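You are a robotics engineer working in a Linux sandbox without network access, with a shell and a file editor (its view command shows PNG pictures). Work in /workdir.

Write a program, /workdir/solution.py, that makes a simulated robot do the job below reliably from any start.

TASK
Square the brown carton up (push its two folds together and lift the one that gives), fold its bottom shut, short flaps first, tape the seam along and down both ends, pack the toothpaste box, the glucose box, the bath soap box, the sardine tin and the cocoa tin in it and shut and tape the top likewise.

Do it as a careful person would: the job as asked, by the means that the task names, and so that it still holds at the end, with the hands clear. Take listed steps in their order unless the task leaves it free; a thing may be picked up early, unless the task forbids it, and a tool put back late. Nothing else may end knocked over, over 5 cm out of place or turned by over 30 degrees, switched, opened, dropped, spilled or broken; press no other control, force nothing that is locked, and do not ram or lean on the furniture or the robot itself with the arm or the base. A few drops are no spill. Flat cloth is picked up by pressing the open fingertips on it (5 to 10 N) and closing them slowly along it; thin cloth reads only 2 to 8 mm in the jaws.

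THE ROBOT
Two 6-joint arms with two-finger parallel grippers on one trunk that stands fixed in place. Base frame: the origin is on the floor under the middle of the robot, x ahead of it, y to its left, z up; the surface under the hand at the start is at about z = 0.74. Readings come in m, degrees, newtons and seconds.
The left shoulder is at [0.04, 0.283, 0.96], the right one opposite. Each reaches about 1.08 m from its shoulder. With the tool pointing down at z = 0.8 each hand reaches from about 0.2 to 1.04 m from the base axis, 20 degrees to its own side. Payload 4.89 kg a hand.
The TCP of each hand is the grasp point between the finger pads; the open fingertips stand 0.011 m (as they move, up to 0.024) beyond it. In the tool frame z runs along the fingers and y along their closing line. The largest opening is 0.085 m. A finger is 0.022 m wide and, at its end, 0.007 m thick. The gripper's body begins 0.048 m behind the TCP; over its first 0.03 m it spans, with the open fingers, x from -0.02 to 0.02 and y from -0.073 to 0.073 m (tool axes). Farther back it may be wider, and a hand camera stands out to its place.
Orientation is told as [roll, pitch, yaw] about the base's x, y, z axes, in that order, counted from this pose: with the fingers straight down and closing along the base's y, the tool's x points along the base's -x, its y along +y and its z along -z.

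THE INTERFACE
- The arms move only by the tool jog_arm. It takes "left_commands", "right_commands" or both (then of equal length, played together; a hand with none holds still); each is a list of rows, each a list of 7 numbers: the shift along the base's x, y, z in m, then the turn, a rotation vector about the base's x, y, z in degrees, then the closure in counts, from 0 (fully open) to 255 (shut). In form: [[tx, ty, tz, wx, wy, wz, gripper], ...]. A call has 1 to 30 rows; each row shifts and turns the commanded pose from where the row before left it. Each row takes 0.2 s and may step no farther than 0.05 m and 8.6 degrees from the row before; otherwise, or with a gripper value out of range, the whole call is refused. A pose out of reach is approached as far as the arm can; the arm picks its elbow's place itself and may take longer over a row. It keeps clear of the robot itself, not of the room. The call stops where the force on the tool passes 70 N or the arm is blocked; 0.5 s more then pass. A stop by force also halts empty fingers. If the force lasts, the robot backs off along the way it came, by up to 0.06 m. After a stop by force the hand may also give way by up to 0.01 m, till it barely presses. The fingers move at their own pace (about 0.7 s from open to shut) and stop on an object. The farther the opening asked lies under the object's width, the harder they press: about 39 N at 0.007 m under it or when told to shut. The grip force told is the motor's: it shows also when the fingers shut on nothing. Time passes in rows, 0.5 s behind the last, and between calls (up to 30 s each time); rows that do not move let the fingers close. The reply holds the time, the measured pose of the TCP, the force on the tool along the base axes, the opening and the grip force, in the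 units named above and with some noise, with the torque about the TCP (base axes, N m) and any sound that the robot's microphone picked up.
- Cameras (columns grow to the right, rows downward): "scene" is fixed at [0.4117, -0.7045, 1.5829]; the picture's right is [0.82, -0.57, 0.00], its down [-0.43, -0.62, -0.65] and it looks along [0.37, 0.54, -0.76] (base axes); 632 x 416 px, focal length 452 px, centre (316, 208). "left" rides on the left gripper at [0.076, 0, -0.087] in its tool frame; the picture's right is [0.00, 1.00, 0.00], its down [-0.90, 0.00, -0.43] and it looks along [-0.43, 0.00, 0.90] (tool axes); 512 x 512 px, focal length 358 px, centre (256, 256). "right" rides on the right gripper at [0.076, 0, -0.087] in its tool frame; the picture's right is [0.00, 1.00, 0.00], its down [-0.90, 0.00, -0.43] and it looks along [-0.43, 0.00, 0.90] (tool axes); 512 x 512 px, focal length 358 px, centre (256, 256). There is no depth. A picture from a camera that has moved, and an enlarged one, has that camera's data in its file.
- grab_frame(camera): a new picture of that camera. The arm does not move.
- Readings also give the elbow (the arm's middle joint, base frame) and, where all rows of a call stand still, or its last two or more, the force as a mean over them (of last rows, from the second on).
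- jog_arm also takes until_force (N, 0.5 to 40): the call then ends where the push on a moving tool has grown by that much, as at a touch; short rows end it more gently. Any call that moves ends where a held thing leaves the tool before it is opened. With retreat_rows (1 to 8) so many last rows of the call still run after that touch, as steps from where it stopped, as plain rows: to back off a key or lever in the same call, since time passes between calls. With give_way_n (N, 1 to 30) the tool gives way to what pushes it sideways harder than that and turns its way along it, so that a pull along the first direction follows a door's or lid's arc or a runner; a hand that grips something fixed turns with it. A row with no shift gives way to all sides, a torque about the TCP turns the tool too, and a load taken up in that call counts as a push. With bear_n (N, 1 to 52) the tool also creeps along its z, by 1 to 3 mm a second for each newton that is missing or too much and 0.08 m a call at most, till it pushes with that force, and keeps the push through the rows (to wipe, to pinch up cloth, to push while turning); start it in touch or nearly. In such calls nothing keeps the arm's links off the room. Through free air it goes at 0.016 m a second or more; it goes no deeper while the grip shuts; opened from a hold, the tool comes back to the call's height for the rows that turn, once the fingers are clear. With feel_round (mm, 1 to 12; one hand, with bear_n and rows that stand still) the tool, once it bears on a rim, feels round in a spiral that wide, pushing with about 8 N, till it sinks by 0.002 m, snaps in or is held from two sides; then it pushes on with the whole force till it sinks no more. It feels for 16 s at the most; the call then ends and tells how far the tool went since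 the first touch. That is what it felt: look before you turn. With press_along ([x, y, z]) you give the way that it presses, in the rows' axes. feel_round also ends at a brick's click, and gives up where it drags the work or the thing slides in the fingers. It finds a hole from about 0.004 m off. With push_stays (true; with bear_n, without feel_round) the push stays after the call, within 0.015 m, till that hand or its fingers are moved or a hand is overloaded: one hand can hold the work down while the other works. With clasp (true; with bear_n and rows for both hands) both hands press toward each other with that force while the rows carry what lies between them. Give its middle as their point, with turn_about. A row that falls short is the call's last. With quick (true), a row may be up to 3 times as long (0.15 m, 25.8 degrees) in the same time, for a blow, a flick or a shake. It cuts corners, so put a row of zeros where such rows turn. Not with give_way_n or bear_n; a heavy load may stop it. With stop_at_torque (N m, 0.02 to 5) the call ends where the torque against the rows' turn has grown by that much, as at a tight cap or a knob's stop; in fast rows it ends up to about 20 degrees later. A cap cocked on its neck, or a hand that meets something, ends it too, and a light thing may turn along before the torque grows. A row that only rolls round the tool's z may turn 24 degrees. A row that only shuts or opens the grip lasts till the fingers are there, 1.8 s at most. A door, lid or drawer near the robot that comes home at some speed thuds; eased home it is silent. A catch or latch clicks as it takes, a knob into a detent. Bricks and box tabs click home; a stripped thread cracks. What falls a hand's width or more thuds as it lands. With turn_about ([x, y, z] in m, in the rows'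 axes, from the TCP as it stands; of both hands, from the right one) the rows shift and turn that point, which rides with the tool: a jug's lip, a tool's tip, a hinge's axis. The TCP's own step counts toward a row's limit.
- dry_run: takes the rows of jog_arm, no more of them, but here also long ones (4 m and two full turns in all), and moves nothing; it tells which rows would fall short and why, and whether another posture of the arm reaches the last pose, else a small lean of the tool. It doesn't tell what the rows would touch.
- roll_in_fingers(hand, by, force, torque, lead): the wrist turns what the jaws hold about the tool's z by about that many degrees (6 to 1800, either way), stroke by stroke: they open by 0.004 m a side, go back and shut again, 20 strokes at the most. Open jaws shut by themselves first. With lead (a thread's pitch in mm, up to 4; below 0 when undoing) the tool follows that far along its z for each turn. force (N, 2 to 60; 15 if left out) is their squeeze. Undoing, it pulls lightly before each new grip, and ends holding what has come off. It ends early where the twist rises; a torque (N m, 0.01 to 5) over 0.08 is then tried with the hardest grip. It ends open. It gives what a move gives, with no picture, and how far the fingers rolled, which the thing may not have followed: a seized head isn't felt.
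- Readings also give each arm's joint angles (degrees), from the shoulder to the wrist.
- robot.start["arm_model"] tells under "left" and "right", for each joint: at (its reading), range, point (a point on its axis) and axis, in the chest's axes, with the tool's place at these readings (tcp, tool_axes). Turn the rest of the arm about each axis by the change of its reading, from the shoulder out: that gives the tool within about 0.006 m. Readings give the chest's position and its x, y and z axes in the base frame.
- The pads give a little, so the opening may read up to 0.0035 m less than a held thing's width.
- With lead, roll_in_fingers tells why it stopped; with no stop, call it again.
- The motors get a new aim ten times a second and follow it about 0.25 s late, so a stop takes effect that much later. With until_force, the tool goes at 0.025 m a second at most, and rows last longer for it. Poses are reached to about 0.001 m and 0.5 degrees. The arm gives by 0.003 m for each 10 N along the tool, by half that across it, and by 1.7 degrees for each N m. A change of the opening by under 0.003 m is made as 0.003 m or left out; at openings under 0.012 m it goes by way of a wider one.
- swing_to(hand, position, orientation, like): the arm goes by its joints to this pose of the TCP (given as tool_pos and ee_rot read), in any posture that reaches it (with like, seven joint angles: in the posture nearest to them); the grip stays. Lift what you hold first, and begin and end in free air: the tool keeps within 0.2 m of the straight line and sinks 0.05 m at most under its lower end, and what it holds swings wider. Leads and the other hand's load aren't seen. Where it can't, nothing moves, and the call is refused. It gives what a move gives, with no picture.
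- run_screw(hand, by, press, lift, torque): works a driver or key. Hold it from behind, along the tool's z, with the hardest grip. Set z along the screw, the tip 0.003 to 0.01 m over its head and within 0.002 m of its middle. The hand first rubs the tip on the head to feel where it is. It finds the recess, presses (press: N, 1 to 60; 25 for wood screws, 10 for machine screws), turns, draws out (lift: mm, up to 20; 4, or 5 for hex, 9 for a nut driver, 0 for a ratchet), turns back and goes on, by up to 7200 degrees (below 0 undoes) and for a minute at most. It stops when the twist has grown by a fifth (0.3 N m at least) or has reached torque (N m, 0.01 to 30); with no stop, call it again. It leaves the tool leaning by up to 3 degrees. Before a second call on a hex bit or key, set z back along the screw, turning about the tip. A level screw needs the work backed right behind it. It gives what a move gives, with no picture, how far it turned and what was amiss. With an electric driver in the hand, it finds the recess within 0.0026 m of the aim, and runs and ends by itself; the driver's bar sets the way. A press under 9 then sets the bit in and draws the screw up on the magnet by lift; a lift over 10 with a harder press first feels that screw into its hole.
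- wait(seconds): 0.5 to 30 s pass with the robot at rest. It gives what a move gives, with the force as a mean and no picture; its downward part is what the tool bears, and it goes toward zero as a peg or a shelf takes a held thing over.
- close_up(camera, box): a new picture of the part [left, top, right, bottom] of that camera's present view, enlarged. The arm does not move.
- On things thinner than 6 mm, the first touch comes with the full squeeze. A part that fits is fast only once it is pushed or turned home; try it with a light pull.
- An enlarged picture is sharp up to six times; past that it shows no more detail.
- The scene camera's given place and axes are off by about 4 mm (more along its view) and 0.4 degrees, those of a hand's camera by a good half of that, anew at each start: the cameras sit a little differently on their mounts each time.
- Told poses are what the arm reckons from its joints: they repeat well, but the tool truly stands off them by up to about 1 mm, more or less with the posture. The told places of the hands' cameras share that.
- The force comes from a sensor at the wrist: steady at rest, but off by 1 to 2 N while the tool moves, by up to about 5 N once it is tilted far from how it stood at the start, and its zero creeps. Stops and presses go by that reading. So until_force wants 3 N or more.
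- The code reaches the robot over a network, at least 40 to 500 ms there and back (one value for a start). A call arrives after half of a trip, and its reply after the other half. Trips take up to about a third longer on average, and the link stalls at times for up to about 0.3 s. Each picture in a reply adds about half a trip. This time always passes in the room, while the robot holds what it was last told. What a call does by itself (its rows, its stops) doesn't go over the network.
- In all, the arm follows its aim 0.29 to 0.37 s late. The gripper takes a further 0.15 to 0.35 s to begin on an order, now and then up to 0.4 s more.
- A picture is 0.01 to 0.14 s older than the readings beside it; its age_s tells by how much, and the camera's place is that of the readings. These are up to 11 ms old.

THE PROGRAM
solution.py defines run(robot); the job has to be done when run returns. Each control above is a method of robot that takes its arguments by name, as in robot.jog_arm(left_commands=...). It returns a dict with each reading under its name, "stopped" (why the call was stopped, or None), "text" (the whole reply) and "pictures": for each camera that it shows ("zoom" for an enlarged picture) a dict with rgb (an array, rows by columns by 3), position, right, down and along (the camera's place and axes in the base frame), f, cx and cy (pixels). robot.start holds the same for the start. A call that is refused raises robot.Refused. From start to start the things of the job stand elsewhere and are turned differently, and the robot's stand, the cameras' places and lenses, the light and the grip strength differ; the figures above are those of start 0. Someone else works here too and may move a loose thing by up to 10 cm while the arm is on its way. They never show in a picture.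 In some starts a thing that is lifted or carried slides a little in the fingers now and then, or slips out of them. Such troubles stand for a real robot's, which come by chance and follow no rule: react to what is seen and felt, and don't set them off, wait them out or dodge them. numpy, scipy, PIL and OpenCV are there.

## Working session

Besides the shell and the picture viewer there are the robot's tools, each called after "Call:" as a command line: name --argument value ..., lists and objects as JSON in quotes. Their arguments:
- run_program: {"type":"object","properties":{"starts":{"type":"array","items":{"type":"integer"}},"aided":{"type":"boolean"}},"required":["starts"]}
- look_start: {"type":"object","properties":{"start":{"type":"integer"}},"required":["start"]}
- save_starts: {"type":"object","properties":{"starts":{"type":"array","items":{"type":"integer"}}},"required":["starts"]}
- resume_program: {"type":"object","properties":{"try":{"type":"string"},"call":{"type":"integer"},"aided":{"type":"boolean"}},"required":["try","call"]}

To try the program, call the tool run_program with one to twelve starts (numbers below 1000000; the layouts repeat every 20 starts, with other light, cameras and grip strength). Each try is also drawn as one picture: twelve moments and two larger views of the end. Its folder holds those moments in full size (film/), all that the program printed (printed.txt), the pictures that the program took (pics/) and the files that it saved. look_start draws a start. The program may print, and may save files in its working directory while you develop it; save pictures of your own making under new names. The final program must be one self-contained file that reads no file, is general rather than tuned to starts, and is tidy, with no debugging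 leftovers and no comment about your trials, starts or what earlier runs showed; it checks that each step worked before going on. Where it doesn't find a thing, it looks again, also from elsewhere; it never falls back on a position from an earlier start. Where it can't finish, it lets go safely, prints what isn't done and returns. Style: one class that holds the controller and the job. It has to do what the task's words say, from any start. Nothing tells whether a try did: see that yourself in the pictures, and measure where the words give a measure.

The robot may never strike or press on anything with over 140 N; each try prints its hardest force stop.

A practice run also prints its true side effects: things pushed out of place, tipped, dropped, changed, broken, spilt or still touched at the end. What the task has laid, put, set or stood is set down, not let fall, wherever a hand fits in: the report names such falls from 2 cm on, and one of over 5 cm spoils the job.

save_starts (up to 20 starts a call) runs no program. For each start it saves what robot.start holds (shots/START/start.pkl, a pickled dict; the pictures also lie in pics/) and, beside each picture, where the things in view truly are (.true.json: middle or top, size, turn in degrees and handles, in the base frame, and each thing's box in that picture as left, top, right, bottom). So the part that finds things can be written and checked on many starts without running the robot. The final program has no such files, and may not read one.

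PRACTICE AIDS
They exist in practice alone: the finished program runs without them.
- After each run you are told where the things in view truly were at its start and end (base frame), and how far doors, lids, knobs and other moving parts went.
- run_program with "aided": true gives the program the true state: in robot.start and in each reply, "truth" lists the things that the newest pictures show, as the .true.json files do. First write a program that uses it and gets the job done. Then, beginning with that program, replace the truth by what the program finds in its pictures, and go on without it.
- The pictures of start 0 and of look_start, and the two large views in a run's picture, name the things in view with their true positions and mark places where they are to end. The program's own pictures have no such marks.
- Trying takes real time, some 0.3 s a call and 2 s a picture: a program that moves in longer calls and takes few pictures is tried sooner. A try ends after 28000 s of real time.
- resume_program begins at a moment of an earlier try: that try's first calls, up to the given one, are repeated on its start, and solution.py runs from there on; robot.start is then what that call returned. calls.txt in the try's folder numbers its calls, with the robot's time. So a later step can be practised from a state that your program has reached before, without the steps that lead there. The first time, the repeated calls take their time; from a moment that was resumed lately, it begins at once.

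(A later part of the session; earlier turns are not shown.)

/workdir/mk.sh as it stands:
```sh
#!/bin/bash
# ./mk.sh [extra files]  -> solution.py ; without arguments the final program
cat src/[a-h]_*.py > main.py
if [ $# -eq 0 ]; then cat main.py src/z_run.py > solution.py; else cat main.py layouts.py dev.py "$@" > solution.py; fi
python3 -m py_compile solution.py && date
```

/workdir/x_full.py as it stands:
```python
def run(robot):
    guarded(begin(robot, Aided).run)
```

```bash
cd /workdir; cat src/g_goods.py
```

```text
    # ---------------------------------------------------------------- goods

    def size(self, name):
        return size_of(name, self.posture[name])

    def is_round(self, name):
        return name == ROUND and not self.posture[name]

    def outline(self, name, place=None):
        return on_table(self.places[name] if place is None else place, footprint(name, self.posture[name]))[:, :2]

    def others(self, name):
        """Points of everything low on the table but that thing."""
        return np.vstack([self.fixed] + [self.outline(other) for other in self.places if other != name])

    def carton_zone(self, margin=0.0):
        half_u, half_v = (FLAT_U, FLAT_V) if self.stage == "flat" else (HALF_U, HALF_V)
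        return self.carton, half_u + margin, half_v + margin

    def walls(self):
        return on_table(self.carton, rectangle(*self.carton_zone()[1:]))[:, :2]

    def grasp_pose(self, name, place, heading, lift=0.0, spare=0.0):
        """The left hand's pose on a good at that place, open by so much more than its width."""
        lean, ahead, height = (15, 0.0, 0.04) if name == ROUND else (0, HAND_U - GOODS[name][1], 0.026)
        point = on_table((place[0], place[1], heading), [ahead, 0, height + lift])
        return point, turn(Z, heading) @ turn(Y, -lean) @ down(0), self.size(name)[1] + spare if spare else SHUT

    def tall_things(self):
        return self.fixed if self.stage == "flat" else np.vstack([self.fixed, self.walls()])

    def hand_fits(self, name, place, heading, margin=0.008):
        """Whether the left hand reaches a good at that place with its body clear of all that is tall."""
        point, rotation, _ = self.grasp_pose(name, place, heading)
        hand, tall = (point[0], point[1], heading), self.tall_things()
        return (reach("left", point - TOOL_LENGTH * rotation[:, 2]) < 0.883 - margin and room(tall, hand, 0.054, 0.072) > margin
                and room(tall, hand, 0.08, 0.04, -0.07 if name == ROUND else -0.025) > margin)

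    def choose_grasp(self, name, place, margin=0.008):
        """The heading and spare opening with which the left hand gets at a good, or None."""
        low = np.vstack([self.others(name), self.walls()])
        wanted = WORK_YAW - 90 * (name == ROUND)
        headings = np.arange(-150, 31, 15) if self.is_round(name) else wrap(place[2] + np.array([0, 180]))
        for spare in (0.022, 0.012):
            for heading in sorted(headings, key=lambda h: abs(h - wanted)):
                hand = (*self.grasp_pose(name, place, heading)[0][:2], heading)
                if (-170 < heading < 120 and self.hand_fits(name, place, heading, margin)
                        and room(low, hand, 0.012, (self.size(name)[1] + spare) / 2 + 0.011) > margin):
                    return heading, spare
        return None

    def choose_lean(self, hand, start, goal):
        """A hand's rotation for drawing a thing between two points, leaning toward its shoulder if it fits so, or None."""
        tall, (x, y) = self.tall_things(), start[:2] - ARM_BASE[hand]
        for heading in sorted(range(-160, 121, 10), key=lambda h: abs(wrap(h - np.degrees(np.arctan2(y, x))))):
            for lean, length in ((35, 0.25), (20, 0.2)):
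                rotation = turn(Z, heading) @ turn(Y, -lean) @ down(0)
                if all(room(tall, (*spot, heading), length / 2, 0.072, 0.014 - length / 2) > 0.004
                       and 0.33 < reach(hand, spot - TOOL_LENGTH * rotation[:2, 2]) < 0.89
                       for spot in np.linspace(start[:2], goal[:2], 6)):
                    return rotation
        return None

    def spots(self, name):
        """Places on the table within the left hand's reach for a good as it is turned, the nearest first."""
        place = self.places[name]
        grid = [np.array([x, y, place[2]]) for x in np.arange(self.near_edge + 0.06, 0.9, 0.02)
                for y in np.arange(-0.2, self.left_edge - 0.05, 0.02) if 0.33 < reach("left", (x, y)) < 0.84]
        return sorted(grid, key=lambda spot: apart(spot, place))

    def free_place(self, name, keep_out, straight):
        """The nearest place on the table where a good is out of the way and can be taken again, or None."""
        place, others = self.places[name], cKDTree(self.others(name))

        def clearances(spot):
            return np.array([others.query(self.outline(name, spot))[0].min(), room(spot[None], *self.carton_zone())])

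        least = np.minimum(clearances(place) - 0.002, [0.004, 0.0 if self.stage == "flat" else 0.075])
        for goal in self.spots(name):
            points = self.outline(name, goal)
            if (points[:, 0].min() > self.near_edge + 0.015 and points[:, 1].max() < self.left_edge - 0.015
                    and all(room(points, *zone) > 0.008 for zone in keep_out + [self.carton_zone(0.03)])
                    and others.query(np.vstack([points, goal[:2]]))[0].min() > (0.012 if straight else 0.03)
                    and self.choose_grasp(name, goal, 0.014)
                    and (not straight or all((clearances(spot) > least).all() for spot in np.linspace(place, goal, 12))
                         and self.choose_lean("left", place, goal) is not None)):
                return goal
        return None

    def lifting_place(self, name, heading):
        """Where a good is lifted to the carton's rim: over bare table, well inside its edges and in easy reach."""
        place, others = self.places[name], cKDTree(self.others(name))

        def cost(spot):
            inside = min(spot[0] - self.near_edge, self.left_edge - spot[1])
            clear = min(others.query(self.outline(name, spot))[0].min(), room(self.outline(name, spot), *self.carton_zone(0.06)))
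            return (apart(spot, place) + 3 * max(0.0, 0.2 - inside) + 5 * max(0.0, 0.04 - clear)
                    + 10 * max(0.0, reach("left", spot) - 0.8))

        return next((spot for spot in sorted([place] + self.spots(name), key=cost)
                     if all(self.hand_fits(name, between, heading) for between in np.linspace(place, spot, 8))), place)

    def hover(self, hand, pose):
        self.travel({hand: pose}, height=0.9 if self.stage == "flat" else 1.02)

    def approach_good(self, name):
        """Brings the left hand over a good and finds it from there; gives the grasp, or None if there is none."""
        for _ in range(4):
            place = self.places[name]
            grasp = self.choose_grasp(name, place)
            self.hover("left", self.grasp_pose(name, place, grasp[0], 0.12, 0.03) if grasp else
                       backed(self.fingertip_pose("left", self.top(name), np.zeros(3)), 0.13, OPEN))
            self.find_thing(name, "left")
            if np.hypot(*(place - self.places[name])[:2]) < 0.02:
                again = self.choose_grasp(name, self.places[name])
                if not again or grasp and abs(again[0] - grasp[0]) < 40:
                    return again
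        raise RuntimeError(f"the {name} does not stay where it is seen")

    def take_good(self, name, heading, spare):
        place = self.places[name]
        for lift, guard in ((self.size(name)[2], 15), (0.0, 5)):
            if self.move({"left": [self.grasp_pose(name, place, heading, lift, spare)]}, guard=guard):
                raise RuntimeError(f"the hand met something at the {name}")
        self.set_opening("left", SHUT)
        fitting = [posture for posture in (self.posture[name], 1 - self.posture[name])
                   if abs(self.width("left") - size_of(name, posture)[1]) < 0.0045]
        if not fitting:
            raise RuntimeError(f"the {name} is not properly in the fingers")
        self.posture[name], self.taken["left"] = fitting[0], (name, heading)
        self.move({"left": [self.grasp_pose(name, place, heading, CARRY_HEIGHT)]}, step=0.02)

    def lower_good(self, name, place, heading, lowest, highest):
        """Lowers the held good till it rests and lets go; False, still holding it, if it lands too high or nowhere."""
        height = np.inf
        for _ in range(4):
            touched = self.move({"left": [self.grasp_pose(name, place, heading, lowest - 0.008)]}, guard=4)
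            before, height = height, self.measured("left")[0][2] - self.grasp_pose(name, place, heading)[0][2]
            if not touched or height < lowest + 0.008 or before - height < 0.003:
                break
        if height > highest or not touched and height < lowest - 0.004:
            return False
        self.aim["left"] = (*self.measured("left"), SHUT)
        self.set_opening("left", self.size(name)[1] + 0.008)
        return True

    def put_back(self):
        """Sets the held good down where it was taken."""
        name, heading = self.taken["left"]
        over = self.grasp_pose(name, self.places[name], heading, CARRY_HEIGHT)
        self.travel({"left": over}, height=over[0][2] + (0 if self.stage == "flat" else OVER_RIM - CARRY_HEIGHT))
        self.lower_good(name, self.places[name], heading, 0.0, CARRY_HEIGHT)

    def top(self, name):
        """The middle of a good's top, or of the top of the gun's roll."""
        if name != GUN:
            return on_table(self.places[name], [0, 0, self.size(name)[2]])
        roll = resting(GUN_HUB * [1, 1, 0] + GUN_MIDDLE, self.posture[GUN])
        return on_table(self.places[GUN], roll + Z * (0.032 if self.posture[GUN] < 2 else ROLL_RADIUS))

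    def fingertip_pose(self, hand, point, way):
        """A hand with its shut fingertips just over a point, ready to draw it that way."""
        rotation = self.choose_lean(hand, point, point + way)
        if rotation is None:
            raise RuntimeError(f"the {hand} hand has no room to draw a thing along")
        return touching(rotation, SHUT, point, Z, gap=0.004)

    def draw(self, hand, name, goal, force):
        """Draws a thing over the table to a place, under the shut fingertips."""
        way = (goal - self.places[name]) * [1, 1, 0]
        start = shifted(self.fingertip_pose(hand, self.top(name), way), -0.008 * way / np.linalg.norm(way))
        self.hover(hand, backed(start, 0.13))
        if self.move({hand: [shifted(start, 0.036 * Z), start]}, guard=15):
            raise RuntimeError(f"the hand met something at the {name}")
        self.press({hand: -Z}, force, 0.025)
        self.move({hand: [shifted(self.aim[hand], way)]}, step=0.012)
        self.places[name] = self.places[name] + way
        self.withdraw(hand)

    def withdraw(self, hand):
        self.fly({hand: [shifted(self.aim[hand], 0.05 * Z), shifted(backed(self.aim[hand], 0.07), 0.05 * Z)]})

    def move_good(self, name, keep_out, grasp):
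        """Puts a good somewhere free: in the fingers if they get at it, else by drawing it along."""
        goal = self.free_place(name, keep_out if grasp else [], straight=not grasp)
        if goal is None:
            raise RuntimeError(f"there is no free place for the {name}")
        if not grasp:
            return self.draw("left", name, goal, 4.0)
        self.take_good(name, *grasp)
        self.move({"left": [self.grasp_pose(name, goal, grasp[0], lift) for lift in (CARRY_HEIGHT, 0.035)]}, step=0.035)
        if not self.lower_good(name, goal, grasp[0], 0.0, 0.022):
            raise RuntimeError(f"the {name} does not come to rest on the table")
        self.places[name] = goal
        return self.withdraw("left")

    def put_in(self, name):
        """Takes a good from the table and sets it down in the first of its places where the flaps will shut over it."""
        for _ in range(3):
            grasp = self.approach_good(name)
            if grasp:
                break
            self.move_good(name, [], None)
        else:
            raise RuntimeError(f"the hand does not get at the {name}")
        spot = self.lifting_place(name, grasp[0])
        self.take_good(name, *grasp)
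        self.move({"left": [self.grasp_pose(name, spot, grasp[0], lift) for lift in (CARRY_HEIGHT, OVER_RIM)]}, step=0.035)
        before = self.carton
        self.watch_carton("top open", 0.3, 0.3)
        self.carton = before if apart(before, self.carton) < 0.008 else self.carton
        heading = self.carton[2] - 90 * (name == ROUND)
        for v in GOODS[name][2]:
            place = self.at(GOODS[name][1], v, 0)
            self.fly({"left": [self.grasp_pose(name, place, heading, OVER_RIM)]})
            done = self.lower_good(name, place, heading, FLOOR, CEILING - self.size(name)[2])
            if done:
                del self.places[name]
            self.fly({"left": [self.grasp_pose(name, place, heading, OVER_RIM, 0.008 * done)]}, step=0.03)
            if done:
                return
        raise RuntimeError(f"the {name} does not go into the carton")

    # ---------------------------------------------------------------- making room

    def choose_work_place(self):
        """Where the carton is to stand: in reach of both hands, clear of the gun and with few goods in the way."""
        gun, nearest = self.outline(GUN), max(self.near_edge + 0.135, 0.56)

        def cost(place):
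            lacks = (reach("left", place) - 0.82, 0.02 - room(gun, place, 0.16, 0.19), 0.02 - room(self.fixed, place, 0.14, 0.13))
            crowd = sum(room(self.outline(name), place, 0.16, 0.19) < 0 for name in GOODS)
            return 100 * sum(max(0.0, lack) for lack in lacks) + crowd + 20 * abs(place[0] - 0.575) + 2 * abs(place[1] + 0.25)

        return min((np.array([nearest + ahead, y, WORK_YAW]) for ahead in (0, 0.005, 0.01, 0.015)
                    for y in np.arange(-0.3, -0.05, 0.01)), key=cost)

    @staticmethod
    def squaring_zones(start, goal, margin):
        """Rectangles that the flat carton sweeps on its way to a place, and that the fingers need there."""
        swept = [(place, FLAT_U + 0.004, FLAT_V + 0.004) for place in np.linspace(start, goal, 4)[1:]]
        return swept + [(goal, FLAT_U + 0.004, FLAT_V + 0.014), (goal, 0.052 + margin, FLAT_V + 0.038 + margin)]

    def choose_squaring_place(self, in_the_way, margin):
        """Where to square the carton up; it stays where it lies if it can."""
        start, gun = self.carton, self.outline(GUN)
        goods = [self.outline(name) for name in GOODS if name not in in_the_way]
        kept = np.vstack([gun, self.fixed])

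        def cost(place):
            zones = self.squaring_zones(start, place, margin)
            corners = on_table(place, [[-0.06, -FLAT_V, 0], [-0.06, FLAT_V, 0]])
            lacks = (self.near_edge + 0.02 - corners[:, 0].min(), 0.5 - place[0],
                     reach("left", on_table(place, [0, FLAT_V - 0.03, 0])) - 0.85,
                     reach("right", on_table(place, [0, -FLAT_V, 0])) - 0.82,
                     0.04 - room(self.fixed, place, FLAT_U, HALF_V), 0.015 - room(kept, *zones[-1]),
                     *(-room(kept, *zone) for zone in zones))
            crowd = sum(any(room(points, *zone) < 0 for zone in zones) for points in goods)
            return 100 * sum(max(0.0, lack) for lack in lacks) + crowd + 0.5 * (apart(place, start) > 0) + 3 * apart(place, start)

        steps = np.arange(-8, 9) * 0.02
        return min((np.array([start[0] + dx, start[1] + dy, yaw]) for yaw in (start[2], start[2] / 2, 0.0)
                    for dx in steps for dy in steps), key=cost)

    def make_room(self, margin):
        """Moves the goods that are in the carton's way, then the flat carton to where the hands have room."""
        self.work_place = self.choose_work_place()
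        zones = [(self.work_place, 0.16, 0.19)]

        def in_the_way():
            return [name for name in GOODS if any(room(self.outline(name), *zone) < 0 for zone in zones)]

        def confirm_carton():
            expected = self.carton
            self.find_carton("flat")
            if apart(expected, self.carton) > 0.03:
                raise RuntimeError("the carton is not where it should be")

        goal = self.choose_squaring_place(in_the_way(), margin)
        zones += self.squaring_zones(self.carton, goal, margin)
        for _ in range(2 * len(GOODS)):
            if not in_the_way():
                break
            name = max(in_the_way(), key=lambda n: (bool(self.choose_grasp(n, self.places[n])), self.places[n][1]))
            self.move_good(name, zones, self.approach_good(name))
        if apart(self.carton, goal) > 0.004:
            confirm_carton()
            self.slide_flat(goal)
        confirm_carton()
```

```bash
cd /workdir; grep -n -B14 -A14 "MISHAP" runs/042_start93/log.txt | cut -c1-220 | head -80
```

```text
152-154 [266] tip_over:751 L(516,-56,831) F(-1.9,1.0,-0.3) w85 R(630,-365,831) F(0.9,-2.3,-1.9) w85  bbf=90 C(577,-211,915)y20t180 fbf=90 lbf=90 rbf=90
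153-155 [267] tip_over:753 L(522,-73,832) F(-1.5,1.0,0.1) w85 R(624,-348,832) F(0.6,-2.5,-2.2) w85  bbf=90 C(577,-211,915)y20t180 fbf=90 lbf=90 rbf=90
154-156 [269] tip_over:755 L(525,-81,832) F(-4.6,7.4,-0.7) w85 R(621,-340,832) F(2.9,-9.8,-1.7) w85  bbf=90 C(577,-209,916)y20t180 fbf=90 lbf=90 rbf=90
155-157 [270] tip_over:755 L(526,-82,832) F(-6.5,14.1,-0.5) w86 R(621,-340,832) F(5.5,-15.9,-2.9) w86  bbf=90 C(577,-209,916)y20t180 fbf=90 lbf=90 rbf=90
156-158 [274] tip_over:763 L(531,-80,804) F(-4.8,12.6,-1.5) w86 R(625,-339,805) F(4.1,-11.2,0.2) w85  bbf=90 C(657,-180,801)y20t90 fbf=90 lbf=90 rbf=90
157-159 [276] tip_over:766 L(532,-80,796) F(-2.6,2.4,0.1) w85 R(626,-340,797) F(0.6,-1.2,-0.4) w85 STOP row 5 (left hand): the force on the tool changed by as much as w  bbf=90 C(657,-181,793)y20t90 fbf=90 lbf=90 rbf=90
158-160 [277] tip_over:767 L(528,-69,797) F(-1.0,0.2,0.1) w85 R(630,-351,797) F(0.0,1.3,-0.1) w85  bbf=90 C(657,-181,792)y20t90 fbf=90 lbf=90 rbf=90
159-161 [279] tip_over:768 L(510,-27,868) F(-0.8,0.4,-0.5) w85 R(644,-392,868) F(0.2,1.7,-0.7) w85  C(657,-181,792)y20t90 lbf=90 rbf=90
160-162 [281] find_carton:613 L(500,-4,1038) F(-0.4,0.4,-0.1) w85 R(650,-416,1037) F(0.3,1.2,-1.3) w85  C(657,-181,792)y20t90 lbf=90 rbf=90
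161-   carton top open [ 0.5758 -0.2094 20.1374] q0.90 (1,1,0)
162-165 [286] hover:1174 L(568,230,885) F(-0.2,0.0,-0.1) w70  C(657,-181,792)y20t90 rbf=90
163-   thing toothpaste box [   0.5489    0.2264 -173.5074]  q1.00 (-4,0,-1) on
164-167 [290] take_good:1192 L(570,229,800) F(-0.2,-0.5,0.2) w62  bbf=90 C(657,-181,792)y20t90
165-168 [292] take_good:1192 L(570,229,791) F(0.0,-0.4,-0.5) w62 STOP row 1 (left hand): the force on the tool changed by as much as w  C(657,-181,792)y20t90 lbf=90
166:   MISHAP RuntimeError('the hand met something at the toothpaste box')
167-169 [293] let_go:1350 L(570,229,791) F(0.1,-0.5,-0.6) w62  C(657,-181,792)y20t90 lbf=90
168-170 [294] let_go:1363 L(570,229,791) F(-0.1,-0.5,-0.9) w75  C(657,-181,792)y20t90 lbf=90
169-171 [297] let_go:1364 L(569,229,1032) F(0.3,-0.2,-0.7) w75  bbf=90 C(657,-181,792)y20t90 fbf=90
170-172 [300] find_carton:613 L(501,-3,1036) F(-1.0,0.3,0.2) w85 R(652,-416,1037) F(0.1,0.6,-1.4) w85  C(657,-181,792)y20t90 lbf=90
171-   carton top open [ 0.576  -0.2095 20.1206] q0.92 (1,1,0)
172-      toothpaste box (221,385,17) -14.12062645751331 0
173-      glucose box (232,267,20) -27.12062645751331 0
174-      bath soap box (104,325,16) 53.87937354248669 0
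175-      sardine tin (265,501,13) 84.87937354248669 0
176-      cocoa tin (-12,258,22) -16.12062645751331 0
177-175 [304] look_over:532 L(451,109,1239) F(0.1,-0.4,-0.5) w85  bbf=90 C(657,-181,792)y20t90 fbf=90 rbf=90
178-   thing toothpaste box [   0.6453    0.2282 -174.4598]  q1.00 (-6,0,-0) on
179-177 [308] hover:1174 L(666,230,886) F(0.4,0.0,-0.5) w70  C(657,-181,792)y20t90 rbf=90
180-   thing toothpaste box [   0.6469    0.2277 -173.7236]  q1.00 (-4,-0,0) on
```

```bash
cd /workdir; cp -r src src_v7; : > layouts.py; ./mk.sh x_full.py
```

```text
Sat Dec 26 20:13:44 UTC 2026
```

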